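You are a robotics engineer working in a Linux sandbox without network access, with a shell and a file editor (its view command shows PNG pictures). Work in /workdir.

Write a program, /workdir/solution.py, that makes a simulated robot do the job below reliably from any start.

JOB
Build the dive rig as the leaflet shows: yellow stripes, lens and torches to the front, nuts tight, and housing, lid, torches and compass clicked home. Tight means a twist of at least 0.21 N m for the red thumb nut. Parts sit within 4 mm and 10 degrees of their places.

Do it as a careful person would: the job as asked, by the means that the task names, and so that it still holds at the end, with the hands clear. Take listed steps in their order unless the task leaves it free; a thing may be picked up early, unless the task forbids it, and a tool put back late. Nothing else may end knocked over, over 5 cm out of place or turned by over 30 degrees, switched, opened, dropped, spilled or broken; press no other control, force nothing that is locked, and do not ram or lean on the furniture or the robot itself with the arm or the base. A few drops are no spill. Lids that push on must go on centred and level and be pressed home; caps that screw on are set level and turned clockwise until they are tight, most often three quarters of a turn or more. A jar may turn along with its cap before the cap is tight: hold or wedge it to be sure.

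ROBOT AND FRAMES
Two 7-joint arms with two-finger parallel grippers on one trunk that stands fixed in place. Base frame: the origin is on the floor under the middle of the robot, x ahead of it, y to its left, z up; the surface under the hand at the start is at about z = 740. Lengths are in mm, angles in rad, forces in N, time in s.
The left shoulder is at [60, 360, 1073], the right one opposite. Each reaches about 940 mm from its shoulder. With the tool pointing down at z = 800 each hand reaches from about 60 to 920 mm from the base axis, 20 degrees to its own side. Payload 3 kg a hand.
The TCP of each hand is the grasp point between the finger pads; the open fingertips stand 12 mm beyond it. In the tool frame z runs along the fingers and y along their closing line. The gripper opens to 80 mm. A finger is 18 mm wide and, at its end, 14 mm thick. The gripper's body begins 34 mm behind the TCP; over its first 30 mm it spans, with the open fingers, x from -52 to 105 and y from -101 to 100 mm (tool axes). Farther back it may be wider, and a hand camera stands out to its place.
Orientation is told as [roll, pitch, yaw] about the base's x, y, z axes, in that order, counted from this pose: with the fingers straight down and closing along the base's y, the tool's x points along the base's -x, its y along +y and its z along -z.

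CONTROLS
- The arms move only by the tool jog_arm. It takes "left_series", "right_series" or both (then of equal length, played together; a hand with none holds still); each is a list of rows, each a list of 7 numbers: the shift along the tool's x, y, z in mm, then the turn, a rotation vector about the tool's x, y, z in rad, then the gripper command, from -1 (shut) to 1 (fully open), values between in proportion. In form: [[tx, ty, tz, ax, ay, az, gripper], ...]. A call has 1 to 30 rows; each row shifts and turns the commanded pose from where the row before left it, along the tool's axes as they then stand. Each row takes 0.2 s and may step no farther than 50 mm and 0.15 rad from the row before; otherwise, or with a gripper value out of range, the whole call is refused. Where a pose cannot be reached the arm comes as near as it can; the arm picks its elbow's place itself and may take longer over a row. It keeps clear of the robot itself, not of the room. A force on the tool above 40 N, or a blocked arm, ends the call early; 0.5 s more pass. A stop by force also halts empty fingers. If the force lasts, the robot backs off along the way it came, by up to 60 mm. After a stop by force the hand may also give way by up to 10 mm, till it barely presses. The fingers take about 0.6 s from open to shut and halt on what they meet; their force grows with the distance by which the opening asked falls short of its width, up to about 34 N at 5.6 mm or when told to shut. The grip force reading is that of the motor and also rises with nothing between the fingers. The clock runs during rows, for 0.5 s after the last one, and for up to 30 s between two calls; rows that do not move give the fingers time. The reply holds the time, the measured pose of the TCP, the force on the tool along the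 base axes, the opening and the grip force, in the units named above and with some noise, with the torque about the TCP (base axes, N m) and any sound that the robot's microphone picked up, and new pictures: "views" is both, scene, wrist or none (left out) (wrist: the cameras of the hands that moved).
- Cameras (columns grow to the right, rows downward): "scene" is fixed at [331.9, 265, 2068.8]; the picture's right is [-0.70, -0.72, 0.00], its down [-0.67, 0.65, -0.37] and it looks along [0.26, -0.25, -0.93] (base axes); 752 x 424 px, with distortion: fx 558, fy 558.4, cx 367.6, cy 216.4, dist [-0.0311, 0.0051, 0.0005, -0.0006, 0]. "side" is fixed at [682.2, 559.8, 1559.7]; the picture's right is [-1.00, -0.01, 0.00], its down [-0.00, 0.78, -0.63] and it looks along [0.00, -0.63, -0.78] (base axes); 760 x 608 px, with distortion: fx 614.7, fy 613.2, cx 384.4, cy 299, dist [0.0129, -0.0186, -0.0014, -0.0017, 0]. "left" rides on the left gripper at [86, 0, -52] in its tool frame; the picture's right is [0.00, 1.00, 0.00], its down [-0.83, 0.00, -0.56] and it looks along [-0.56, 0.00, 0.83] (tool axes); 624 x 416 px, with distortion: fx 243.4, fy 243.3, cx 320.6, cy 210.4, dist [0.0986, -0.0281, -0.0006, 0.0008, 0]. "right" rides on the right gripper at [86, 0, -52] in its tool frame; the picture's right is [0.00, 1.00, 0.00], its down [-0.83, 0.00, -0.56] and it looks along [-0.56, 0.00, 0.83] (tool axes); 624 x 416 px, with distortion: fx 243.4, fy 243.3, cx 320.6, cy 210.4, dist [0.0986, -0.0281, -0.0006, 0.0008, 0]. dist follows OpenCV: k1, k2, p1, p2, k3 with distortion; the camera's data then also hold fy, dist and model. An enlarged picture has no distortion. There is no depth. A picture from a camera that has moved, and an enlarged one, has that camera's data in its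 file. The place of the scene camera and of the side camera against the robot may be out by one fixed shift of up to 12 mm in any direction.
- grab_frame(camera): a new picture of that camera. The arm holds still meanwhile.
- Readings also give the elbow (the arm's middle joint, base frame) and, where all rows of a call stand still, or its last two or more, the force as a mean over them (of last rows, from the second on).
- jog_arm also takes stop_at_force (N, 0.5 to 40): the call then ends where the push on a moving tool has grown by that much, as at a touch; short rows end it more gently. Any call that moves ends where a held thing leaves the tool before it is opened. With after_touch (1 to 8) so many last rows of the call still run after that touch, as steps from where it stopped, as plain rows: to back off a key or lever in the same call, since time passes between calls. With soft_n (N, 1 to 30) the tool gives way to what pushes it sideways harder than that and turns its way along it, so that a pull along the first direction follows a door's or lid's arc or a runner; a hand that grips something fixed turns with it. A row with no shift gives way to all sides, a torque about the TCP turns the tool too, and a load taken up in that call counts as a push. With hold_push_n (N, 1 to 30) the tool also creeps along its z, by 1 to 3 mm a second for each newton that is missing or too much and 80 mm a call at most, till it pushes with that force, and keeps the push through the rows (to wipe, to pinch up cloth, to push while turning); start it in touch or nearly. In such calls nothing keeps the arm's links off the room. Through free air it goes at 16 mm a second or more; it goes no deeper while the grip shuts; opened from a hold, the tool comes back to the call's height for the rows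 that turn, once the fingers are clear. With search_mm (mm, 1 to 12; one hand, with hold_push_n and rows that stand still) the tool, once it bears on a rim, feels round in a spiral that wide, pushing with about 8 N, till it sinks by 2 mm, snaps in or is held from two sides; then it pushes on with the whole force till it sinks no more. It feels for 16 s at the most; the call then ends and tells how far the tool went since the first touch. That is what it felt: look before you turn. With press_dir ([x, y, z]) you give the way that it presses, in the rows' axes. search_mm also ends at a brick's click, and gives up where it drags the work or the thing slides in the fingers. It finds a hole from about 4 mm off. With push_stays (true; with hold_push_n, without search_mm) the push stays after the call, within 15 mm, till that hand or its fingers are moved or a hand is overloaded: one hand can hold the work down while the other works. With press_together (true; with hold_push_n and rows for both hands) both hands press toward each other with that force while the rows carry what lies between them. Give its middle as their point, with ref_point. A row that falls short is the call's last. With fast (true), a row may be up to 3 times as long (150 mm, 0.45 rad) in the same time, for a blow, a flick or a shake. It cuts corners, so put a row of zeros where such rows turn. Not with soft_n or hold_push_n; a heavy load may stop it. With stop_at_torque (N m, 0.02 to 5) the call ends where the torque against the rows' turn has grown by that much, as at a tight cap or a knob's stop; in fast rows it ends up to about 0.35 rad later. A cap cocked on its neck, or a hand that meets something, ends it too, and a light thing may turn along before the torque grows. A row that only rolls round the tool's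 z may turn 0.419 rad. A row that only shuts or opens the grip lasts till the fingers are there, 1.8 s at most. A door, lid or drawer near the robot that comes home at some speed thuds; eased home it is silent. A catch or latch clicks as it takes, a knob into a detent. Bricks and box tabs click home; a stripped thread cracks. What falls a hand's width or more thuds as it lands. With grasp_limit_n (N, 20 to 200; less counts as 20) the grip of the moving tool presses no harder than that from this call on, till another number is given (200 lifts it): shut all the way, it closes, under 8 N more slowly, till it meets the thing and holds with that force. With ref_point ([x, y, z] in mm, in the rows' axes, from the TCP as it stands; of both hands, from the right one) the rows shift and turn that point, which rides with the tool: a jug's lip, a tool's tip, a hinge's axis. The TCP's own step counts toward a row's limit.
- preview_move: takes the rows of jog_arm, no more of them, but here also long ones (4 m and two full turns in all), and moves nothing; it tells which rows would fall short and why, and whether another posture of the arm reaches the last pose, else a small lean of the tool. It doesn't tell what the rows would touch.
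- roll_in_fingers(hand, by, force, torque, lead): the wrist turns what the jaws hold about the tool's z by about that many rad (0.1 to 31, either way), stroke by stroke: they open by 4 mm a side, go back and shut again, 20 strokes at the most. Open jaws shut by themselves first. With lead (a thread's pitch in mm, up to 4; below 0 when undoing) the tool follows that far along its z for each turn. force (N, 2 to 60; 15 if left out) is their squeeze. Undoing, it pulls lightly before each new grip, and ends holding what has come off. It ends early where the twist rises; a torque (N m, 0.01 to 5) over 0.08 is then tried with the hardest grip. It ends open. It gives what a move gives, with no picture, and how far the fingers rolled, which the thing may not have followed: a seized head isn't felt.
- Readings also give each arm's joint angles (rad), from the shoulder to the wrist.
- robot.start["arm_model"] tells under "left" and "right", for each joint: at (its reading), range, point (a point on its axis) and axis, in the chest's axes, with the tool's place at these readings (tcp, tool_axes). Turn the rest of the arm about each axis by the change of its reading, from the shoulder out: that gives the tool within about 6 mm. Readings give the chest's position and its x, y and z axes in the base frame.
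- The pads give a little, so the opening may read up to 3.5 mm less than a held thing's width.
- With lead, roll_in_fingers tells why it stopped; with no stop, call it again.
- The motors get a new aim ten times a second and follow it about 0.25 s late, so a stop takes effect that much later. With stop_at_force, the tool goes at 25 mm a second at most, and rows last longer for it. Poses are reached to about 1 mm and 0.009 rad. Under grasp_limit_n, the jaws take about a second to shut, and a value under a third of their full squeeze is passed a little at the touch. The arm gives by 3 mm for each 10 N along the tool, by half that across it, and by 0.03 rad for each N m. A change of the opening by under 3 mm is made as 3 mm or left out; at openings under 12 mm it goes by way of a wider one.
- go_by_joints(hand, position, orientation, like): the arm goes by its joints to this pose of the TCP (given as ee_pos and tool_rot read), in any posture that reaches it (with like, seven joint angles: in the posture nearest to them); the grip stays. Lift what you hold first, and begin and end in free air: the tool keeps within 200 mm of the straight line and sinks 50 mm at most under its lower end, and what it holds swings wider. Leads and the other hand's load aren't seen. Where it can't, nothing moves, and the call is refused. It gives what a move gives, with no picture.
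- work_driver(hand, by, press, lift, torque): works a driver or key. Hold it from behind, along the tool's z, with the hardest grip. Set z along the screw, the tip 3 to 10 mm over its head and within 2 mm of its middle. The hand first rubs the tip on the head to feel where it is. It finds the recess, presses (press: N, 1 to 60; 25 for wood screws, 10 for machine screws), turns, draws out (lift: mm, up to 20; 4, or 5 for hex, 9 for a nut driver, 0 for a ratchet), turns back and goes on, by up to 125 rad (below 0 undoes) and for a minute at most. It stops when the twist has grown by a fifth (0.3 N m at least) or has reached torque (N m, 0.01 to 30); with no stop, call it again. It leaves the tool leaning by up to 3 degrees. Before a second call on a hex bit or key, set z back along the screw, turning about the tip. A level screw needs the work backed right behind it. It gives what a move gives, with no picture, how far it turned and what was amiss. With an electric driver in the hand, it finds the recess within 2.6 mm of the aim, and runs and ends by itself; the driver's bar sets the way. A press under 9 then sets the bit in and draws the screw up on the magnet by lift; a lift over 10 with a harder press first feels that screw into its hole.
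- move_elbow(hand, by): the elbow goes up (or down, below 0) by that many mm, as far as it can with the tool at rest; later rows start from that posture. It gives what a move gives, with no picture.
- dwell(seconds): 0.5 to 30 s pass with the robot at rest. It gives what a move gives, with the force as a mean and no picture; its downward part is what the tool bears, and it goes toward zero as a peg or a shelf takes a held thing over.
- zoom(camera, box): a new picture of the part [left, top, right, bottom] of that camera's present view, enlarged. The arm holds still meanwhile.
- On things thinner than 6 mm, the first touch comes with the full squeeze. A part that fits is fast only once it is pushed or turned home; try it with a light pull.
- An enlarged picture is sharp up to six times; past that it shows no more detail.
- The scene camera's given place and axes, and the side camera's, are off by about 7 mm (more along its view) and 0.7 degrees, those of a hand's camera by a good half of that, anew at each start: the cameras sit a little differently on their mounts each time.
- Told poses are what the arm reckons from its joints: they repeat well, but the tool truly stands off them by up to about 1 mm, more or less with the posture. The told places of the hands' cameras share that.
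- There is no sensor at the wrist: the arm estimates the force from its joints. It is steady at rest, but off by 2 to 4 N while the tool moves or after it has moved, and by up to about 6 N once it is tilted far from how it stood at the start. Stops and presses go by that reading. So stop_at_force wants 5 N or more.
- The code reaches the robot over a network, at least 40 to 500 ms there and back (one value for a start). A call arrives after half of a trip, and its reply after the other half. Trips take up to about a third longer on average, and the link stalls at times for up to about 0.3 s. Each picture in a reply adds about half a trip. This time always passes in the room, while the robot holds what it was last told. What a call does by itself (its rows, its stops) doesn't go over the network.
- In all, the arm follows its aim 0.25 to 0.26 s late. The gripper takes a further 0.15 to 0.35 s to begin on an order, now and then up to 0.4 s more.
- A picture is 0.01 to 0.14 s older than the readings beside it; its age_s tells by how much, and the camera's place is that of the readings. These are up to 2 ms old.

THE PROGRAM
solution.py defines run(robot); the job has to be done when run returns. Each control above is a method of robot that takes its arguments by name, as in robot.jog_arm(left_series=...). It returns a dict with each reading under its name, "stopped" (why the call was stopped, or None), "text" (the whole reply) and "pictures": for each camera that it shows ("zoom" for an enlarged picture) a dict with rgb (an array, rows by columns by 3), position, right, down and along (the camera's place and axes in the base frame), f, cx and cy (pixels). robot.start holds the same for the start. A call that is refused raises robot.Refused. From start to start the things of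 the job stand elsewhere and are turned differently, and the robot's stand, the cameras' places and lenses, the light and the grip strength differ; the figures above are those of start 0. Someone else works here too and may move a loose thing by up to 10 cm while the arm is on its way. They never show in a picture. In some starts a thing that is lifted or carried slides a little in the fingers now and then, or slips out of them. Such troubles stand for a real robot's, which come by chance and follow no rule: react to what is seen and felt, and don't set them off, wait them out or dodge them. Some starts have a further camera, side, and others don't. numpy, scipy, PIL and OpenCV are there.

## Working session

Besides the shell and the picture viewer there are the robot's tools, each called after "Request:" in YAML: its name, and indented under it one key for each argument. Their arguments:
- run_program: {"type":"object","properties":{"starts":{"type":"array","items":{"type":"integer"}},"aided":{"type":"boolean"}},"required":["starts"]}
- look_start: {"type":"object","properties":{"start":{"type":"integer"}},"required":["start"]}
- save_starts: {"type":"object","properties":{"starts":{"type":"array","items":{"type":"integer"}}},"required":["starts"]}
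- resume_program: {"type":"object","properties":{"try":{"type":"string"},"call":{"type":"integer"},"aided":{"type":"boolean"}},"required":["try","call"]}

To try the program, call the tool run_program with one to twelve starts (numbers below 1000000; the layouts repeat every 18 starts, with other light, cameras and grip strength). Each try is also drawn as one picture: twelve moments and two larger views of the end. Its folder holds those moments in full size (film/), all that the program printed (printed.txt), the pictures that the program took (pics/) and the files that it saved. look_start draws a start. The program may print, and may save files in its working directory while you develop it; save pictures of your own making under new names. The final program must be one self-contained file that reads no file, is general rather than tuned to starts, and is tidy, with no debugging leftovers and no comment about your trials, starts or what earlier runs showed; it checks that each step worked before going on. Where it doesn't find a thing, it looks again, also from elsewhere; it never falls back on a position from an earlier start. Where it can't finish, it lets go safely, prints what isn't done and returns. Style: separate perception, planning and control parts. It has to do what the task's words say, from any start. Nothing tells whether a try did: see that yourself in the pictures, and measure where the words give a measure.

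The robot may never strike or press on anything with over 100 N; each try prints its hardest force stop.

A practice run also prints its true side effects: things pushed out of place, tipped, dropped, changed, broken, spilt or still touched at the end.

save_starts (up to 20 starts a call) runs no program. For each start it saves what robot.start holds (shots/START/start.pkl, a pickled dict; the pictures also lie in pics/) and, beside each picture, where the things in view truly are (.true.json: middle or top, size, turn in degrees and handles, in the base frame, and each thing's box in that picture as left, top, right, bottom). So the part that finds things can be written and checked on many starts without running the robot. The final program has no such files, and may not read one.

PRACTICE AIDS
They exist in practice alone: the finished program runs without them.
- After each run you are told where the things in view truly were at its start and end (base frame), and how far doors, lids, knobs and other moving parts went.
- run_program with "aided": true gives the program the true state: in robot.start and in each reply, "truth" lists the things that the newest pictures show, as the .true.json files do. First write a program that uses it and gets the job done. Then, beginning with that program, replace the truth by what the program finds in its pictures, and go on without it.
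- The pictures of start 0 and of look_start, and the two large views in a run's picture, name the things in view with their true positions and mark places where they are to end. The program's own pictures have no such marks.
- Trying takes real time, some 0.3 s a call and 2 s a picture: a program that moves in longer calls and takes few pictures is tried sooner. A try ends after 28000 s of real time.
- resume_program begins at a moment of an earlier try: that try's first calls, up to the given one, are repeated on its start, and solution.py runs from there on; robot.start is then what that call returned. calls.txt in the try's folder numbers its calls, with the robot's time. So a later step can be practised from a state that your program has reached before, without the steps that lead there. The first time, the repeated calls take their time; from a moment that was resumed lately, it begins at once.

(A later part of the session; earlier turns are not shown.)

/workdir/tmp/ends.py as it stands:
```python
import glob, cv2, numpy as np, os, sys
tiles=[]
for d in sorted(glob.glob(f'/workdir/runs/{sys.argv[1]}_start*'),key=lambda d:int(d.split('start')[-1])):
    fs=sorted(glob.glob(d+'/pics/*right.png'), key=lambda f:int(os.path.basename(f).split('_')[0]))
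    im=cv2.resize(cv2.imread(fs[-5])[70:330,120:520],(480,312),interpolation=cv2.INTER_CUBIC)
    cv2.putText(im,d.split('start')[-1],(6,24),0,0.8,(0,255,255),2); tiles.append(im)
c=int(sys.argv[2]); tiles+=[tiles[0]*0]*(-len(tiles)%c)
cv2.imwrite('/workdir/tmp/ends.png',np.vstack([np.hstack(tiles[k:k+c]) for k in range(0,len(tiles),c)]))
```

Request:
run_program:
  starts: [132,133,134,135,136,137,140,141,142,143,144,145]

```text
start 132: the program ran to its end; ended at 1469 s after 813 calls; force stops 0; side effects: none; picture: runs/049_start132/film.png
truly, at the start (base frame, mm): blue rig base middle [717.0, -74.0, 805.0], turned -93.0 degrees; steel trim weight middle [603.0, 93.0, 746.0], turned -44.0 degrees; black hand grip middle [836.0, 270.0, 786.0], turned -33.0 degrees; steel trim weight middle [752.0, 205.0, 750.0], turned 133.0 degrees; black hand grip middle [820.0, 68.0, 782.0], turned 120.0 degrees; white rig camera middle [694.0, 295.0, 766.0], turned -91.0 degrees; orange slide filter middle [643.0, 184.0, 766.0], turned -91.0 degrees; blue top bar middle [723.0, -407.0, 771.0], turned 0.0 degrees; yellow float middle [814.0, -188.0, 762.0], turned -26.0 degrees; yellow float middle [744.0, -301.0, 766.0], turned -154.0 degrees; open-top rig housing middle [757.0, 295.0, 763.0], turned -91.0 degrees; teal housing lid middle [632.0, 296.0, 752.0], turned -91.0 degrees; red thumb nut middle [684.0, -243.0, 752.0], turned 17.0 degrees; red thumb nut middle [673.0, -325.0, 752.0], turned -90.0 degrees; black dive torch middle [819.0, -263.0, 779.0], turned -90.0 degrees; black dive torch middle [819.0, -331.0, 779.0], turned -90.0 degrees
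truly, at the end (base frame, mm): blue rig base middle [470.0, 4.0, 805.0], turned -97.0 degrees; steel trim weight middle [481.0, 96.0, 758.0], turned 64.0 degrees; black hand grip middle [482.0, 95.0, 806.0], turned 139.0 degrees; steel trim weight middle [459.0, -86.0, 758.0], turned 127.0 degrees; black hand grip middle [458.0, -87.0, 806.0], turned -51.0 degrees; white rig camera middle [474.0, 5.0, 778.0], turned -99.0 degrees; orange slide filter middle [450.0, 8.0, 785.0], turned -97.0 degrees; blue top bar middle [470.0, 4.0, 865.0], turned -97.0 degrees; yellow float middle [464.0, -41.0, 878.0], turned -33.0 degrees; yellow float middle [475.0, 51.0, 878.0], turned -161.0 degrees; open-top rig housing middle [469.0, 5.0, 771.0], turned -97.0 degrees; teal housing lid middle [474.0, 4.0, 798.0], turned -98.0 degrees; red thumb nut middle [458.0, -87.0, 864.0], turned -120.0 degrees; red thumb nut middle [481.0, 96.0, 864.0], turned -91.0 degrees; black dive torch middle [453.0, -129.0, 879.0], turned -97.0 degrees; black dive torch middle [487.0, 137.0, 879.0], turned -95.0 degrees
Trying again: the right arm did not get through (stopped in row 5 (right hand): the held thing left the tool; the commanded pose is now the measured one).
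The rig is built.

start 133: the program ran to its end; ended at 1113 s after 658 calls; force stops 0; side effects: none; picture: runs/049_start133/film.png
truly, at the start (base frame, mm): blue rig base middle [670.0, 39.0, 805.0], turned 23.0 degrees; steel trim weight middle [772.0, 219.0, 750.0], turned -92.0 degrees; black hand grip middle [781.0, 341.0, 786.0], turned -92.0 degrees; steel trim weight middle [706.0, 221.0, 750.0], turned -92.0 degrees; black hand grip middle [634.0, 248.0, 786.0], turned 133.0 degrees; white rig camera middle [639.0, 340.0, 766.0], turned -92.0 degrees; orange slide filter middle [585.0, 230.0, 766.0], turned -92.0 degrees; blue top bar middle [673.0, -357.0, 771.0], turned 0.0 degrees; yellow float middle [685.0, -220.0, 766.0], turned 19.0 degrees; yellow float middle [565.0, -135.0, 762.0], turned -30.0 degrees; open-top rig housing middle [720.0, 316.0, 763.0], turned -89.0 degrees; teal housing lid middle [577.0, 342.0, 752.0], turned -92.0 degrees; red thumb nut middle [623.0, -207.0, 752.0], turned -90.0 degrees; red thumb nut middle [623.0, -275.0, 752.0], turned -90.0 degrees; black dive torch middle [769.0, -213.0, 779.0], turned -90.0 degrees; black dive torch middle [769.0, -281.0, 779.0], turned -90.0 degrees
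truly, at the end (base frame, mm): blue rig base middle [420.0, 1.0, 805.0], turned -90.0 degrees; steel trim weight middle [420.0, -92.0, 758.0], turned -47.0 degrees; black hand grip middle [420.0, 93.0, 806.0], turned -93.0 degrees; steel trim weight middle [420.0, 94.0, 758.0], turned 43.0 degrees; black hand grip middle [420.0, -91.0, 806.0], turned 133.0 degrees; white rig camera middle [424.0, 2.0, 778.0], turned -93.0 degrees; orange slide filter middle [401.0, 0.0, 785.0], turned -90.0 degrees; blue top bar middle [420.0, 2.0, 865.0], turned -90.0 degrees; yellow float middle [419.0, 47.0, 878.0], turned 18.0 degrees; yellow float middle [420.0, -44.0, 878.0], turned 165.0 degrees; open-top rig housing middle [419.0, 1.0, 771.0], turned -90.0 degrees; teal housing lid middle [424.0, 1.0, 798.0], turned -90.0 degrees; red thumb nut middle [420.0, -91.0, 864.0], turned -23.0 degrees; red thumb nut middle [420.0, 93.0, 864.0], turned -86.0 degrees; black dive torch middle [420.0, 136.0, 879.0], turned -90.0 degrees; black dive torch middle [420.0, -132.0, 879.0], turned -90.0 degrees
The rig is built.

start 134: the program ran to its end; ended at 1220 s after 708 calls; force stops 0; side effects: none; picture: runs/049_start134/film.png
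truly, at the start (base frame, mm): blue rig base middle [640.0, -55.0, 805.0], turned -172.0 degrees; steel trim weight middle [756.0, 108.0, 750.0], turned -40.0 degrees; black hand grip middle [777.0, 241.0, 786.0], turned -90.0 degrees; steel trim weight middle [644.0, 117.0, 750.0], turned -65.0 degrees; black hand grip middle [605.0, 39.0, 782.0], turned -76.0 degrees; white rig camera middle [635.0, 235.0, 766.0], turned -90.0 degrees; orange slide filter middle [585.0, 123.0, 766.0], turned -90.0 degrees; blue top bar middle [705.0, -496.0, 769.0], turned 175.0 degrees; yellow float middle [704.0, -343.0, 766.0], turned 49.0 degrees; yellow float middle [771.0, -226.0, 762.0], turned 110.0 degrees; open-top rig housing middle [698.0, 235.0, 763.0], turned -90.0 degrees; teal housing lid middle [573.0, 235.0, 752.0], turned -90.0 degrees; red thumb nut middle [623.0, -307.0, 752.0], turned -90.0 degrees; red thumb nut middle [637.0, -378.0, 752.0], turned 164.0 degrees; black dive torch middle [769.0, -313.0, 779.0], turned -90.0 degrees; black dive torch middle [769.0, -381.0, 779.0], turned -90.0 degrees
truly, at the end (base frame, mm): blue rig base middle [420.0, 1.0, 805.0], turned -90.0 degrees; steel trim weight middle [420.0, 94.0, 758.0], turned 65.0 degrees; black hand grip middle [419.0, -91.0, 806.0], turned -90.0 degrees; steel trim weight middle [420.0, -91.0, 758.0], turned 71.0 degrees; black hand grip middle [420.0, 93.0, 806.0], turned -74.0 degrees; white rig camera middle [423.0, 1.0, 778.0], turned -90.0 degrees; orange slide filter middle [401.0, 1.0, 785.0], turned -91.0 degrees; blue top bar middle [420.0, 2.0, 865.0], turned -90.0 degrees; yellow float middle [421.0, 48.0, 878.0], turned 48.0 degrees; yellow float middle [420.0, -44.0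, 878.0], turned 66.0 degrees; open-top rig housing middle [419.0, 1.0, 771.0], turned -90.0 degrees; teal housing lid middle [424.0, 1.0, 798.0], turned -90.0 degrees; red thumb nut middle [420.0, -91.0, 864.0], turned 143.0 degrees; red thumb nut middle [420.0, 93.0, 864.0], turned 155.0 degrees; black dive torch middle [421.0, 136.0, 879.0], turned -90.0 degrees; black dive torch middle [420.0, -132.0, 879.0], turned -90.0 degrees
Trying again: the right arm did not get through (stopped in row 8 (right hand): the held thing left the tool; the commanded pose is now the measured one).
The rig is built.

start 135: the program ran to its end; ended at 1045 s after 635 calls; force stops 0; side effects: none; picture: runs/049_start135/film.png
truly, at the start (base frame, mm): blue rig base middle [620.0, -4.0, 805.0], turned -16.0 degrees; steel trim weight middle [560.0, 148.0, 746.0], turned 176.0 degrees; black hand grip middle [641.0, 251.0, 786.0], turned 58.0 degrees; steel trim weight middle [703.0, 241.0, 750.0], turned -91.0 degrees; black hand grip middle [738.0, 134.0, 782.0], turned -120.0 degrees; white rig camera middle [789.0, 222.0, 766.0], turned 88.0 degrees; orange slide filter middle [585.0, 223.0, 766.0], turned -90.0 degrees; blue top bar middle [715.0, -358.0, 771.0], turned -176.0 degrees; yellow float middle [604.0, -128.0, 762.0], turned -160.0 degrees; yellow float middle [699.0, -255.0, 766.0], turned -135.0 degrees; open-top rig housing middle [698.0, 335.0, 763.0], turned -90.0 degrees; teal housing lid middle [573.0, 335.0, 752.0], turned -90.0 degrees; red thumb nut middle [623.0, -207.0, 752.0], turned -90.0 degrees; red thumb nut middle [623.0, -275.0, 752.0], turned -90.0 degrees; black dive torch middle [769.0, -213.0, 779.0], turned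 -90.0 degrees; black dive torch middle [769.0, -281.0, 779.0], turned -90.0 degrees
truly, at the end (base frame, mm): blue rig base middle [417.0, 1.0, 805.0], turned -91.0 degrees; steel trim weight middle [419.0, 93.0, 758.0], turned -95.0 degrees; black hand grip middle [419.0, 93.0, 806.0], turned 57.0 degrees; steel trim weight middle [416.0, -90.0, 758.0], turned 133.0 degrees; black hand grip middle [415.0, -90.0, 806.0], turned -122.0 degrees; white rig camera middle [422.0, 3.0, 778.0], turned -91.0 degrees; orange slide filter middle [397.0, 1.0, 785.0], turned -91.0 degrees; blue top bar middle [417.0, 1.0, 865.0], turned -91.0 degrees; yellow float middle [417.0, -45.0, 878.0], turned -161.0 degrees; yellow float middle [418.0, 47.0, 878.0], turned -137.0 degrees; open-top rig housing middle [416.0, 1.0, 771.0], turned -91.0 degrees; teal housing lid middle [421.0, 1.0, 798.0], turned -91.0 degrees; red thumb nut middle [415.0, -91.0, 864.0], turned 136.0 degrees; red thumb nut middle [418.0, 93.0, 864.0], turned -88.0 degrees; black dive torch middle [420.0, 135.0, 879.0], turned -91.0 degrees; black dive torch middle [415.0, -133.0, 879.0], turned -91.0 degrees
The rig is built.

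start 136: the program ran to its end; ended at 1203 s after 677 calls; force stops 0; side effects: none; picture: runs/049_start136/film.png
truly, at the start (base frame, mm): blue rig base middle [673.0, -14.0, 805.0], turned -175.0 degrees; steel trim weight middle [647.0, 216.0, 750.0], turned 83.0 degrees; black hand grip middle [766.0, 146.0, 782.0], turned -94.0 degrees; steel trim weight middle [725.0, 239.0, 750.0], turned -7.0 degrees; black hand grip middle [777.0, 285.0, 786.0], turned -90.0 degrees; white rig camera middle [635.0, 335.0, 766.0], turned -90.0 degrees; orange slide filter middle [585.0, 223.0, 766.0], turned -90.0 degrees; blue top bar middle [673.0, -357.0, 771.0], turned 0.0 degrees; yellow float middle [782.0, -134.0, 762.0], turned 9.0 degrees; yellow float middle [571.0, -122.0, 762.0], turned 77.0 degrees; open-top rig housing middle [698.0, 335.0, 763.0], turned -90.0 degrees; teal housing lid middle [573.0, 335.0, 752.0], turned -90.0 degrees; red thumb nut middle [623.0, -207.0, 752.0], turned -90.0 degrees; red thumb nut middle [623.0, -275.0, 752.0], turned -90.0 degrees; black dive torch middle [769.0, -213.0, 779.0], turned -90.0 degrees; black dive torch middle [769.0, -281.0, 779.0], turned -90.0 degrees
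truly, at the end (base frame, mm): blue rig base middle [422.0, 1.0, 805.0], turned -90.0 degrees; steel trim weight middle [422.0, 93.0, 758.0], turned 23.0 degrees; black hand grip middle [422.0, -91.0, 806.0], turned -94.0 degrees; steel trim weight middle [422.0, -91.0, 758.0], turned 98.0 degrees; black hand grip middle [422.0, 93.0, 806.0], turned -90.0 degrees; white rig camera middle [426.0, 2.0, 778.0], turned -89.0 degrees; orange slide filter middle [402.0, 3.0, 785.0], turned -91.0 degrees; blue top bar middle [421.0, 1.0, 865.0], turned -90.0 degrees; yellow float middle [421.0, -44.0, 878.0], turned -22.0 degrees; yellow float middle [421.0, 47.0, 878.0], turned -106.0 degrees; open-top rig housing middle [421.0, 1.0, 771.0], turned -91.0 degrees; teal housing lid middle [426.0, 1.0, 798.0], turned -90.0 degrees; red thumb nut middle [421.0, -91.0, 864.0], turned -157.0 degrees; red thumb nut middle [422.0, 93.0, 864.0], turned -140.0 degrees; black dive torch middle [421.0, -133.0, 879.0], turned -90.0 degrees; black dive torch middle [421.0, 135.0, 879.0], turned -90.0 degrees
Trying again: the right arm did not get through (stopped in row 21 (right hand): the held thing left the tool; the commanded pose is now the measured one).
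The rig is built.

start 137: the program ran to its end; ended at 1791 s after 845 calls; force stops 0; side effects: none; picture: runs/049_start137/film.png
truly, at the start (base frame, mm): blue rig base middle [784.0, -72.0, 805.0], turned -19.0 degrees; steel trim weight middle [775.0, 84.0, 746.0], turned -36.0 degrees; black hand grip middle [693.0, 104.0, 782.0], turned -125.0 degrees; steel trim weight middle [816.0, 178.0, 750.0], turned 131.0 degrees; black hand grip middle [877.0, 235.0, 786.0], turned -90.0 degrees; white rig camera middle [724.0, 233.0, 766.0], turned -98.0 degrees; orange slide filter middle [685.0, 173.0, 766.0], turned -90.0 degrees; blue top bar middle [806.0, -423.0, 771.0], turned 12.0 degrees; yellow float middle [755.0, -199.0, 762.0], turned -93.0 degrees; yellow float middle [801.0, -317.0, 766.0], turned -57.0 degrees; open-top rig housing middle [798.0, 285.0, 763.0], turned -90.0 degrees; teal housing lid middle [673.0, 285.0, 752.0], turned -90.0 degrees; red thumb nut middle [740.0, -254.0, 752.0], turned 109.0 degrees; red thumb nut middle [723.0, -325.0, 752.0], turned -90.0 degrees; black dive torch middle [869.0, -263.0, 779.0], turned -90.0 degrees; black dive torch middle [869.0, -331.0, 779.0], turned -90.0 degrees
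truly, at the end (base frame, mm): blue rig base middle [521.0, 2.0, 805.0], turned -90.0 degrees; steel trim weight middle [521.0, -89.0, 758.0], turned 23.0 degrees; black hand grip middle [522.0, 94.0, 806.0], turned -126.0 degrees; steel trim weight middle [521.0, 95.0, 758.0], turned 80.0 degrees; black hand grip middle [521.0, -90.0, 806.0], turned -90.0 degrees; white rig camera middle [524.0, 1.0, 778.0], turned -91.0 degrees; orange slide filter middle [501.0, 1.0, 785.0], turned -90.0 degrees; blue top bar middle [521.0, 3.0, 865.0], turned -90.0 degrees; yellow float middle [521.0, -44.0, 878.0], turned -94.0 degrees; yellow float middle [521.0, 48.0, 878.0], turned -57.0 degrees; open-top rig housing middle [520.0, 2.0, 771.0], turned -90.0 degrees; teal housing lid middle [525.0, 2.0, 798.0], turned -91.0 degrees; red thumb nut middle [520.0, -90.0, 864.0], turned 173.0 degrees; red thumb nut middle [521.0, 94.0, 864.0], turned -84.0 degrees; black dive torch middle [520.0, -131.0, 879.0], turned -90.0 degrees; black dive torch middle [522.0, 137.0, 879.0], turned -90.0 degrees
Trying again: the left arm did not get through (stopped in row 12 (left hand): the held thing left the tool; the commanded pose is now the measured one).
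Trying again: the left arm did not get through (stopped in row 27 (left hand): the held thing left the tool; the commanded pose is now the measured one).
Trying again: the left arm did not get through (stopped in row 23 (left hand): the held thing left the tool; the commanded pose is now the measured one).
Trying again: the left arm did not get through (stopped in row 10 (left hand): the held thing left the tool; the commanded pose is now the measured one).
Trying again: the right arm fell short of where it was to go.
Trying again: the right arm does not get up.
The rig is built.

start 140: the program ran to its end; ended at 1354 s after 681 calls; force stops 0; side effects: none; picture: runs/049_start140/film.png
truly, at the start (base frame, mm): blue rig base middle [675.0, -34.0, 805.0], turned -93.0 degrees; steel trim weight middle [773.0, 169.0, 750.0], turned -90.0 degrees; black hand grip middle [777.0, 291.0, 786.0], turned -90.0 degrees; steel trim weight middle [702.0, 149.0, 750.0], turned 153.0 degrees; black hand grip middle [635.0, 239.0, 786.0], turned -5.0 degrees; white rig camera middle [755.0, 73.0, 762.0], turned -88.0 degrees; orange slide filter middle [585.0, 173.0, 766.0], turned -90.0 degrees; blue top bar middle [669.0, -451.0, 769.0], turned -178.0 degrees; yellow float middle [782.0, -192.0, 762.0], turned 68.0 degrees; yellow float middle [707.0, -366.0, 766.0], turned -3.0 degrees; open-top rig housing middle [698.0, 285.0, 763.0], turned -90.0 degrees; teal housing lid middle [587.0, 297.0, 752.0], turned 12.0 degrees; red thumb nut middle [623.0, -264.0, 752.0], turned -88.0 degrees; red thumb nut middle [625.0, -332.0, 752.0], turned -88.0 degrees; black dive torch middle [769.0, -266.0, 779.0], turned -88.0 degrees; black dive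 torch middle [771.0, -334.0, 779.0], turned -88.0 degrees
truly, at the end (base frame, mm): blue rig base middle [420.0, 2.0, 805.0], turned -90.0 degrees; steel trim weight middle [420.0, -90.0, 758.0], turned 60.0 degrees; black hand grip middle [421.0, 94.0, 806.0], turned 150.0 degrees; steel trim weight middle [421.0, 94.0, 758.0], turned -102.0 degrees; black hand grip middle [420.0, -90.0, 806.0], turned -5.0 degrees; white rig camera middle [425.0, 1.0, 778.0], turned -88.0 degrees; orange slide filter middle [401.0, 1.0, 785.0], turned -91.0 degrees; blue top bar middle [421.0, 2.0, 865.0], turned -90.0 degrees; yellow float middle [421.0, -44.0, 878.0], turned -158.0 degrees; yellow float middle [422.0, 48.0, 878.0], turned -3.0 degrees; open-top rig housing middle [420.0, 2.0, 771.0], turned -90.0 degrees; teal housing lid middle [424.0, 2.0, 798.0], turned 90.0 degrees; red thumb nut middle [420.0, -90.0, 864.0], turned 143.0 degrees; red thumb nut middle [421.0, 94.0, 864.0], turned -81.0 degrees; black dive torch middle [422.0, 136.0, 879.0], turned -90.0 degrees; black dive torch middle [420.0, -132.0, 879.0], turned -91.0 degrees
The rig is built.

start 141: the program ran to its end; ended at 1088 s after 631 calls; force stops 0; side effects: none; picture: runs/049_start141/film.png
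truly, at the start (base frame, mm): blue rig base middle [636.0, 36.0, 805.0], turned -132.0 degrees; steel trim weight middle [786.0, 120.0, 746.0], turned 11.0 degrees; black hand grip middle [795.0, 239.0, 786.0], turned -98.0 degrees; steel trim weight middle [674.0, 230.0, 750.0], turned 140.0 degrees; black hand grip middle [744.0, 196.0, 786.0], turned -2.0 degrees; white rig camera middle [635.0, 335.0, 766.0], turned -90.0 degrees; orange slide filter middle [585.0, 223.0, 766.0], turned -90.0 degrees; blue top bar middle [703.0, -362.0, 771.0], turned 8.0 degrees; yellow float middle [677.0, -137.0, 762.0], turned -179.0 degrees; yellow float middle [783.0, -119.0, 762.0], turned 166.0 degrees; open-top rig housing middle [698.0, 335.0, 763.0], turned -90.0 degrees; teal housing lid middle [573.0, 335.0, 752.0], turned -90.0 degrees; red thumb nut middle [623.0, -207.0, 752.0], turned -90.0 degrees; red thumb nut middle [623.0, -275.0, 752.0], turned -90.0 degrees; black dive torch middle [769.0, -213.0, 779.0], turned -90.0 degrees; black dive torch middle [769.0, -281.0, 779.0], turned -90.0 degrees
truly, at the end (base frame, mm): blue rig base middle [420.0, 1.0, 805.0], turned -91.0 degrees; steel trim weight middle [419.0, -91.0, 758.0], turned 40.0 degrees; black hand grip middle [420.0, -91.0, 806.0], turned -99.0 degrees; steel trim weight middle [421.0, 93.0, 758.0], turned -160.0 degrees; black hand grip middle [421.0, 93.0, 806.0], turned -1.0 degrees; white rig camera middle [424.0, 2.0, 778.0], turned -90.0 degrees; orange slide filter middle [402.0, 1.0, 785.0], turned -91.0 degrees; blue top bar middle [421.0, 1.0, 865.0], turned -91.0 degrees; yellow float middle [421.0, 48.0, 878.0], turned 179.0 degrees; yellow float middle [421.0, -45.0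, 878.0], turned 136.0 degrees; open-top rig housing middle [420.0, 1.0, 771.0], turned -91.0 degrees; teal housing lid middle [424.0, 1.0, 798.0], turned -91.0 degrees; red thumb nut middle [420.0, -91.0, 864.0], turned -159.0 degrees; red thumb nut middle [421.0, 93.0, 864.0], turned -86.0 degrees; black dive torch middle [420.0, -133.0, 879.0], turned -91.0 degrees; black dive torch middle [422.0, 135.0, 879.0], turned -91.0 degrees
The rig is built.

start 142: the program ran to its end; ended at 1196 s after 707 calls; force stops 0; side effects: lr lamp1 is still touched; picture: runs/049_start142/film.png
truly, at the start (base frame, mm): blue rig base middle [632.0, -27.0, 805.0], turned 133.0 degrees; steel trim weight middle [617.0, 144.0, 746.0], turned 69.0 degrees; black hand grip middle [717.0, 241.0, 786.0], turned 111.0 degrees; steel trim weight middle [645.0, 243.0, 750.0], turned -73.0 degrees; black hand grip middle [760.0, 321.0, 786.0], turned 143.0 degrees; white rig camera middle [635.0, 335.0, 766.0], turned -90.0 degrees; orange slide filter middle [585.0, 223.0, 766.0], turned -90.0 degrees; blue top bar middle [785.0, -372.0, 769.0], turned -174.0 degrees; yellow float middle [691.0, -207.0, 766.0], turned -90.0 degrees; yellow float middle [699.0, -293.0, 766.0], turned 112.0 degrees; open-top rig housing middle [698.0, 335.0, 763.0], turned -90.0 degrees; teal housing lid middle [573.0, 335.0, 752.0], turned -90.0 degrees; red thumb nut middle [623.0, -207.0, 752.0], turned -90.0 degrees; red thumb nut middle [623.0, -275.0, 752.0], turned -90.0 degrees; black dive torch middle [769.0, -213.0, 779.0], turned -90.0 degrees; black dive torch middle [769.0, -281.0, 779.0], turned -90.0 degrees
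truly, at the end (base frame, mm): blue rig base middle [421.0, 4.0, 805.0], turned -91.0 degrees; steel trim weight middle [422.0, 96.0, 758.0], turned 158.0 degrees; black hand grip middle [422.0, 96.0, 806.0], turned 110.0 degrees; steel trim weight middle [420.0, -88.0, 758.0], turned 71.0 degrees; black hand grip middle [420.0, -89.0, 806.0], turned 143.0 degrees; white rig camera middle [425.0, 2.0, 778.0], turned -91.0 degrees; orange slide filter middle [401.0, 4.0, 785.0], turned -90.0 degrees; blue top bar middle [421.0, 4.0, 865.0], turned -90.0 degrees; yellow float middle [421.0, -42.0, 878.0], turned -91.0 degrees; yellow float middle [421.0, 50.0, 878.0], turned 108.0 degrees; open-top rig housing middle [420.0, 4.0, 771.0], turned -90.0 degrees; teal housing lid middle [425.0, 4.0, 798.0], turned -90.0 degrees; red thumb nut middle [420.0, -88.0, 864.0], turned -141.0 degrees; red thumb nut middle [422.0, 96.0, 864.0], turned -82.0 degrees; black dive torch middle [422.0, 138.0, 879.0], turned -90.0 degrees; black dive torch middle [422.0, -300.0, 1044.0], turned 120.0 degrees
Trying again: the camera did not come up with the hand.
Trying again: go_by_joints was refused: it found no way there; nothing moved.
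Trying again: go_by_joints was refused: it found no way there; nothing moved.
Trying again: go_by_joints was refused: it found no way there; nothing moved.
Trying again: go_by_joints was refused: it found no way there; nothing moved.
Trying again: go_by_joints was refused: it found no way there; nothing moved.
Trying again: go_by_joints was refused: it found no way there; nothing moved.
Trying again: go_by_joints was refused: it found no way there; nothing moved.
Trying again: go_by_joints was refused: it found no way there; nothing moved.
Stopping: go_by_joints was refused: it found no way there; nothing moved.
Not done: torch.

start 143: the program ran to its end; ended at 1357 s after 738 calls; force stops 0; side effects: none; picture: runs/049_start143/film.png
truly, at the start (base frame, mm): blue rig base middle [617.0, -99.0, 805.0], turned 152.0 degrees; steel trim weight middle [588.0, 40.0, 746.0], turned -75.0 degrees; black hand grip middle [777.0, 241.0, 786.0], turned -90.0 degrees; steel trim weight middle [785.0, 25.0, 746.0], turned -178.0 degrees; black hand grip middle [699.0, 159.0, 786.0], turned -127.0 degrees; white rig camera middle [633.0, 195.0, 766.0], turned -79.0 degrees; orange slide filter middle [585.0, 123.0, 766.0], turned -90.0 degrees; blue top bar middle [673.0, -457.0, 771.0], turned 0.0 degrees; yellow float middle [607.0, -235.0, 762.0], turned -52.0 degrees; yellow float middle [684.0, -354.0, 766.0], turned -142.0 degrees; open-top rig housing middle [698.0, 235.0, 763.0], turned -90.0 degrees; teal housing lid middle [573.0, 235.0, 752.0], turned -90.0 degrees; red thumb nut middle [623.0, -307.0, 752.0], turned -90.0 degrees; red thumb nut middle [623.0, -375.0, 752.0], turned -90.0 degrees; black dive torch middle [769.0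, -313.0, 779.0], turned -90.0 degrees; black dive torch middle [769.0, -381.0, 779.0], turned -90.0 degrees
truly, at the end (base frame, mm): blue rig base middle [423.0, -1.0, 805.0], turned -91.0 degrees; steel trim weight middle [425.0, 92.0, 758.0], turned 14.0 degrees; black hand grip middle [422.0, -92.0, 806.0], turned -98.0 degrees; steel trim weight middle [422.0, -92.0, 758.0], turned -134.0 degrees; black hand grip middle [424.0, 91.0, 806.0], turned -127.0 degrees; white rig camera middle [428.0, -2.0, 778.0], turned -90.0 degrees; orange slide filter middle [404.0, -1.0, 785.0], turned -90.0 degrees; blue top bar middle [424.0, -1.0, 865.0], turned -91.0 degrees; yellow float middle [425.0, 45.0, 878.0], turned -63.0 degrees; yellow float middle [424.0, -47.0, 878.0], turned -25.0 degrees; open-top rig housing middle [423.0, -1.0, 771.0], turned -91.0 degrees; teal housing lid middle [427.0, -1.0, 798.0], turned -90.0 degrees; red thumb nut middle [422.0, -93.0, 864.0], turned -83.0 degrees; red thumb nut middle [424.0, 91.0, 864.0], turned -171.0 degrees; black dive torch middle [426.0, 133.0, 879.0], turned -90.0 degrees; black dive torch middle [423.0, -135.0, 879.0], turned -89.0 degrees
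Trying again: the float is not in the fingers as it was.
The rig is built.

start 144: the program ran to its end; ended at 1070 s after 648 calls; force stops 0; side effects: none; picture: runs/049_start144/film.png
truly, at the start (base frame, mm): blue rig base middle [729.0, -49.0, 805.0], turned 3.0 degrees; steel trim weight middle [824.0, 75.0, 746.0], turned 3.0 degrees; black hand grip middle [826.0, 260.0, 786.0], turned -134.0 degrees; steel trim weight middle [737.0, 151.0, 750.0], turned -2.0 degrees; black hand grip middle [811.0, 202.0, 786.0], turned -42.0 degrees; white rig camera middle [685.0, 285.0, 766.0], turned -90.0 degrees; orange slide filter middle [635.0, 173.0, 766.0], turned -90.0 degrees; blue top bar middle [723.0, -407.0, 771.0], turned 0.0 degrees; yellow float middle [603.0, -195.0, 762.0], turned 79.0 degrees; yellow float middle [754.0, -348.0, 766.0], turned -121.0 degrees; open-top rig housing middle [748.0, 285.0, 763.0], turned -90.0 degrees; teal housing lid middle [634.0, 274.0, 752.0], turned 89.0 degrees; red thumb nut middle [673.0, -257.0, 752.0], turned -90.0 degrees; red thumb nut middle [673.0, -325.0, 752.0], turned -90.0 degrees; black dive torch middle [819.0, -263.0, 779.0], turned -90.0 degrees; black dive torch middle [819.0, -331.0, 779.0], turned -90.0 degrees
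truly, at the end (base frame, mm): blue rig base middle [469.0, 2.0, 805.0], turned -90.0 degrees; steel trim weight middle [469.0, -90.0, 758.0], turned 47.0 degrees; black hand grip middle [468.0, -90.0, 806.0], turned -135.0 degrees; steel trim weight middle [469.0, 94.0, 758.0], turned 88.0 degrees; black hand grip middle [469.0, 94.0, 806.0], turned 108.0 degrees; white rig camera middle [472.0, 3.0, 778.0], turned -90.0 degrees; orange slide filter middle [449.0, 1.0, 785.0], turned -90.0 degrees; blue top bar middle [468.0, 2.0, 865.0], turned -90.0 degrees; yellow float middle [468.0, -44.0, 878.0], turned -101.0 degrees; yellow float middle [468.0, 48.0, 878.0], turned -122.0 degrees; open-top rig housing middle [468.0, 2.0, 771.0], turned -90.0 degrees; teal housing lid middle [473.0, 2.0, 798.0], turned 90.0 degrees; red thumb nut middle [469.0, -90.0, 864.0], turned -157.0 degrees; red thumb nut middle [469.0, 94.0, 864.0], turned -81.0 degrees; black dive torch middle [468.0, -132.0, 879.0], turned -91.0 degrees; black dive torch middle [469.0, 136.0, 879.0], turned -90.0 degrees
The rig is built.

start 145: the program ran to its end; ended at 1264 s after 673 calls; force stops 0; side effects: none; picture: runs/049_start145/film.png
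truly, at the start (base frame, mm): blue rig base middle [728.0, 23.0, 805.0], turned -179.0 degrees; steel trim weight middle [810.0, 121.0, 746.0], turned -112.0 degrees; black hand grip middle [846.0, 308.0, 786.0], turned -148.0 degrees; steel trim weight middle [631.0, 123.0, 746.0], turned 47.0 degrees; black hand grip middle [709.0, 161.0, 782.0], turned -122.0 degrees; white rig camera middle [866.0, 118.0, 762.0], turned 92.0 degrees; orange slide filter middle [635.0, 234.0, 766.0], turned -92.0 degrees; blue top bar middle [723.0, -357.0, 771.0], turned 0.0 degrees; yellow float middle [686.0, -145.0, 762.0], turned 51.0 degrees; yellow float middle [741.0, -275.0, 766.0], turned -90.0 degrees; open-top rig housing middle [752.0, 342.0, 763.0], turned -92.0 degrees; teal housing lid middle [627.0, 346.0, 752.0], turned -92.0 degrees; red thumb nut middle [673.0, -207.0, 752.0], turned -90.0 degrees; red thumb nut middle [673.0, -275.0, 752.0], turned -90.0 degrees; black dive torch middle [819.0, -213.0, 779.0], turned -90.0 degrees; black dive torch middle [819.0, -281.0, 779.0], turned -90.0 degrees
truly, at the end (base frame, mm): blue rig base middle [473.0, 1.0, 805.0], turned -91.0 degrees; steel trim weight middle [471.0, -90.0, 758.0], turned -67.0 degrees; black hand grip middle [472.0, -91.0, 806.0], turned -146.0 degrees; steel trim weight middle [474.0, 93.0, 758.0], turned 170.0 degrees; black hand grip middle [474.0, 93.0, 806.0], turned -122.0 degrees; white rig camera middle [477.0, 0.0, 778.0], turned -90.0 degrees; orange slide filter middle [454.0, 1.0, 785.0], turned -91.0 degrees; blue top bar middle [473.0, 1.0, 865.0], turned -91.0 degrees; yellow float middle [473.0, -45.0, 878.0], turned 51.0 degrees; yellow float middle [474.0, 47.0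, 878.0], turned -91.0 degrees; open-top rig housing middle [472.0, 1.0, 771.0], turned -91.0 degrees; teal housing lid middle [477.0, 1.0, 798.0], turned -91.0 degrees; red thumb nut middle [472.0, -91.0, 864.0], turned -143.0 degrees; red thumb nut middle [474.0, 93.0, 864.0], turned -80.0 degrees; black dive torch middle [472.0, -133.0, 879.0], turned -90.0 degrees; black dive torch middle [475.0, 135.0, 879.0], turned -90.0 degrees
Trying again: the nut did not come up with the hand.
The rig is built.
```

```bash
cd /workdir && cmp solution.py tmp/final_049.py && echo same; tail -42 runs/049_start142/calls.txt | tr '\n' ';'; echo; grep -n "go_by_joints\|move_elbow" runs/049_start142/calls.txt runs/049_start137/calls.txt; ls runs/049_start142/pics | tail -14 | tr '\n' ' '; python3 tmp/ends.py 049 4
```

```text
same
653 1136.8 s jog_arm;654 1139.0 s jog_arm;655 1142.6 s jog_arm;656 1144.4 s jog_arm;657 1146.0 s jog_arm;658 1147.1 s jog_arm;659 1147.2 s grab_frame;660 1147.3 s zoom;661 1150.9 s jog_arm;662 1152.5 s jog_arm;663 1152.6 s grab_frame;664 1154.3 s jog_arm;665 1160.4 s jog_arm;666 1160.5 s grab_frame;667 1163.7 s jog_arm;668 1165.6 s jog_arm;669 1167.0 s jog_arm;670 1169.8 s jog_arm;671 1170.9 s jog_arm;672 1172.0 s jog_arm;673 1173.0 s jog_arm;674 1174.2 s jog_arm;675 1175.2 s jog_arm;676 1176.3 s jog_arm;677 1177.3 s jog_arm;678 1178.4 s jog_arm;679 1179.5 s jog_arm;680 1180.5 s jog_arm;681 1181.6 s jog_arm;682 1182.7 s jog_arm;683 1183.7 s jog_arm;684 1184.8 s jog_arm;685 1185.9 s jog_arm;686 1187.0 s jog_arm;687 1188.0 s jog_arm;688 1189.2 s jog_arm;689 1190.3 s jog_arm;690 1191.4 s jog_arm;691 1192.4 s jog_arm;692 1193.5 s jog_arm;693 1194.6 s jog_arm;694 1195.6 s jog_arm;
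runs/049_start142/calls.txt:15:15 17.6 s go_by_joints
runs/049_start142/calls.txt:45:45 113.2 s go_by_joints
runs/049_start142/calls.txt:277:277 570.9 s go_by_joints
runs/049_start142/calls.txt:295:295 609.4 s move_elbow
runs/049_start142/calls.txt:318:318 656.8 s move_elbow
runs/049_start137/calls.txt:14:14 18.7 s go_by_joints
runs/049_start137/calls.txt:44:44 102.7 s go_by_joints
runs/049_start137/calls.txt:118:118 313.9 s go_by_joints
runs/049_start137/calls.txt:200:200 527.3 s go_by_joints
runs/049_start137/calls.txt:254:254 669.5 s go_by_joints
runs/049_start137/calls.txt:307:307 800.8 s go_by_joints
runs/049_start137/calls.txt:448:448 1086.2 s go_by_joints
runs/049_start137/calls.txt:594:594 1341.6 s move_elbow
runs/049_start137/calls.txt:787:787 1696.6 s move_elbow
runs/049_start137/calls.txt:844:844 1789.3 s go_by_joints
697_zoom.json 697_zoom.png 699_right.json 699_right.png 700_zoom.json 700_zoom.png 708_right.json 708_right.png 709_zoom.json 709_zoom.png 713_right.json 713_right.png 716_right.json 716_right.png 
```

View /workdir/runs/049_start142/film.png

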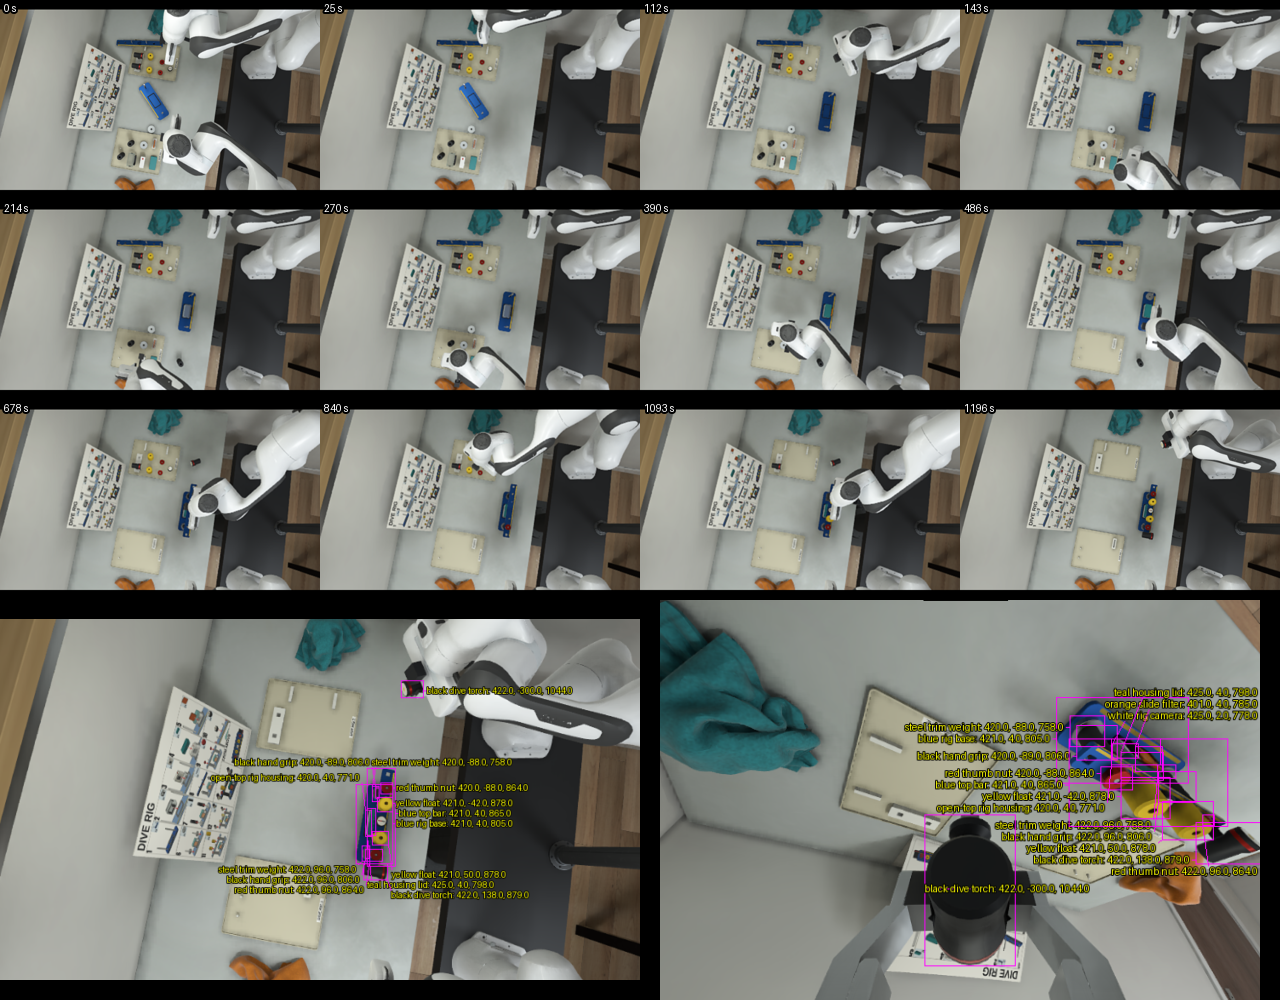

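View /workdir/tmp/ends.png

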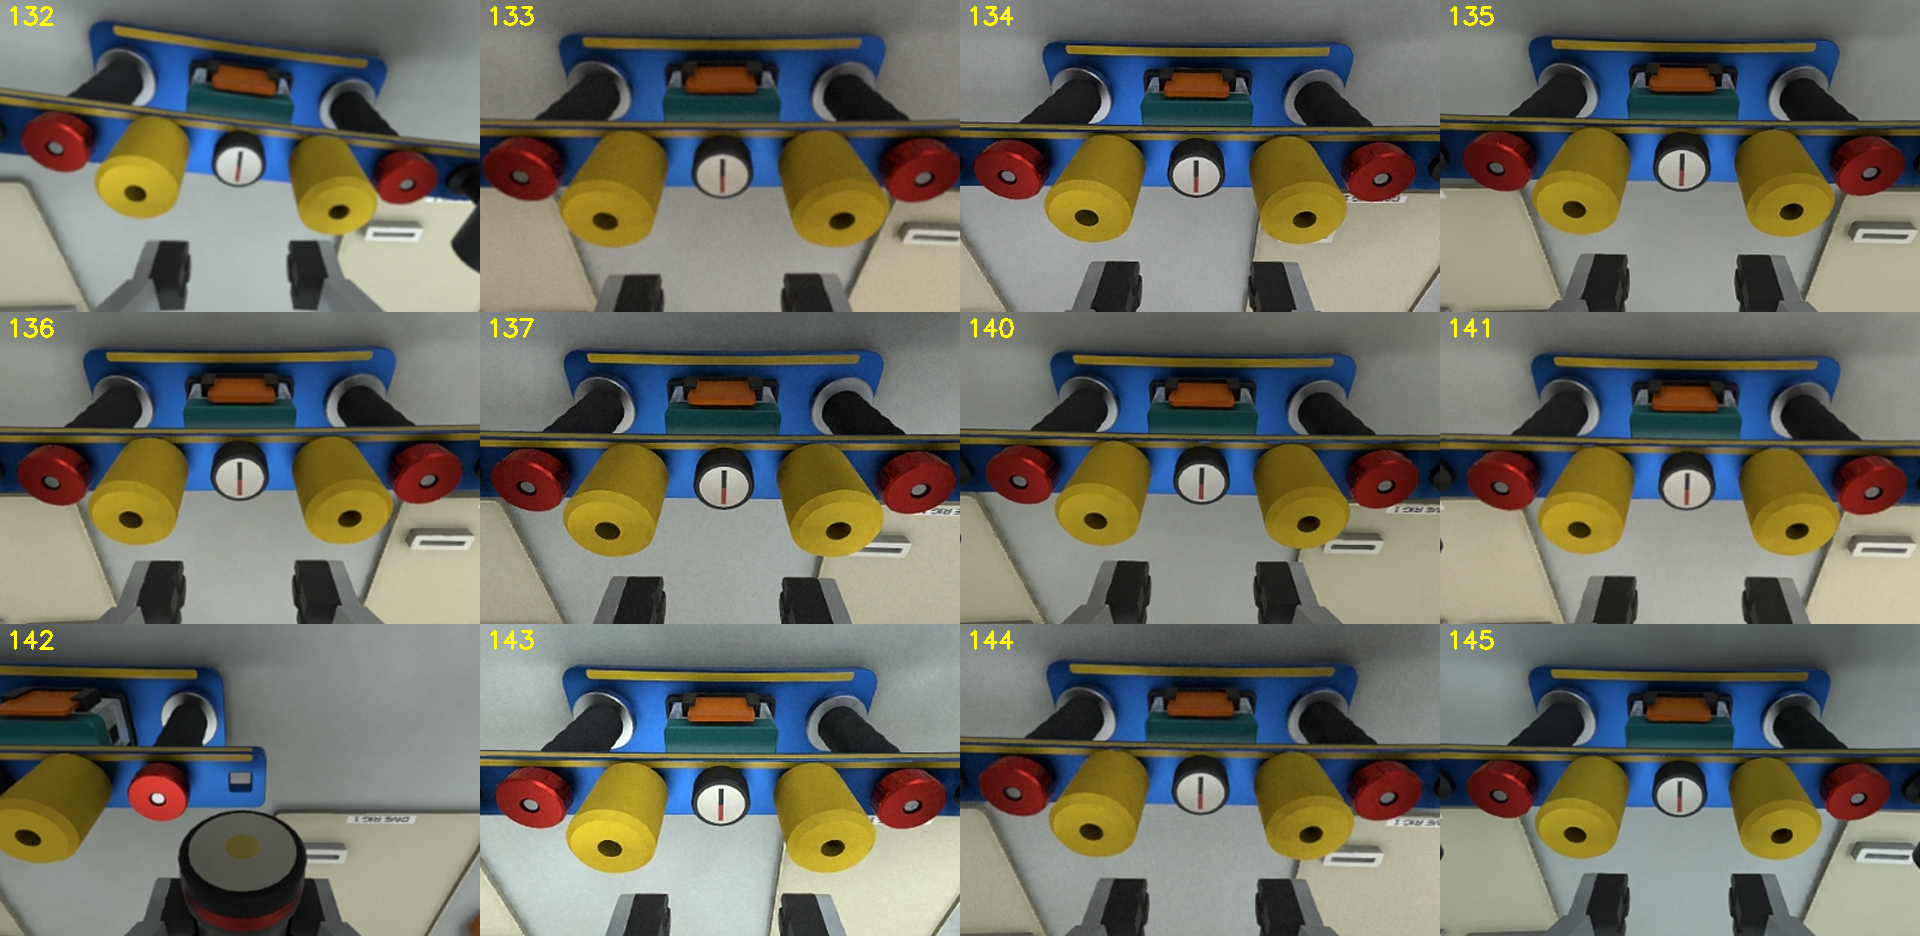

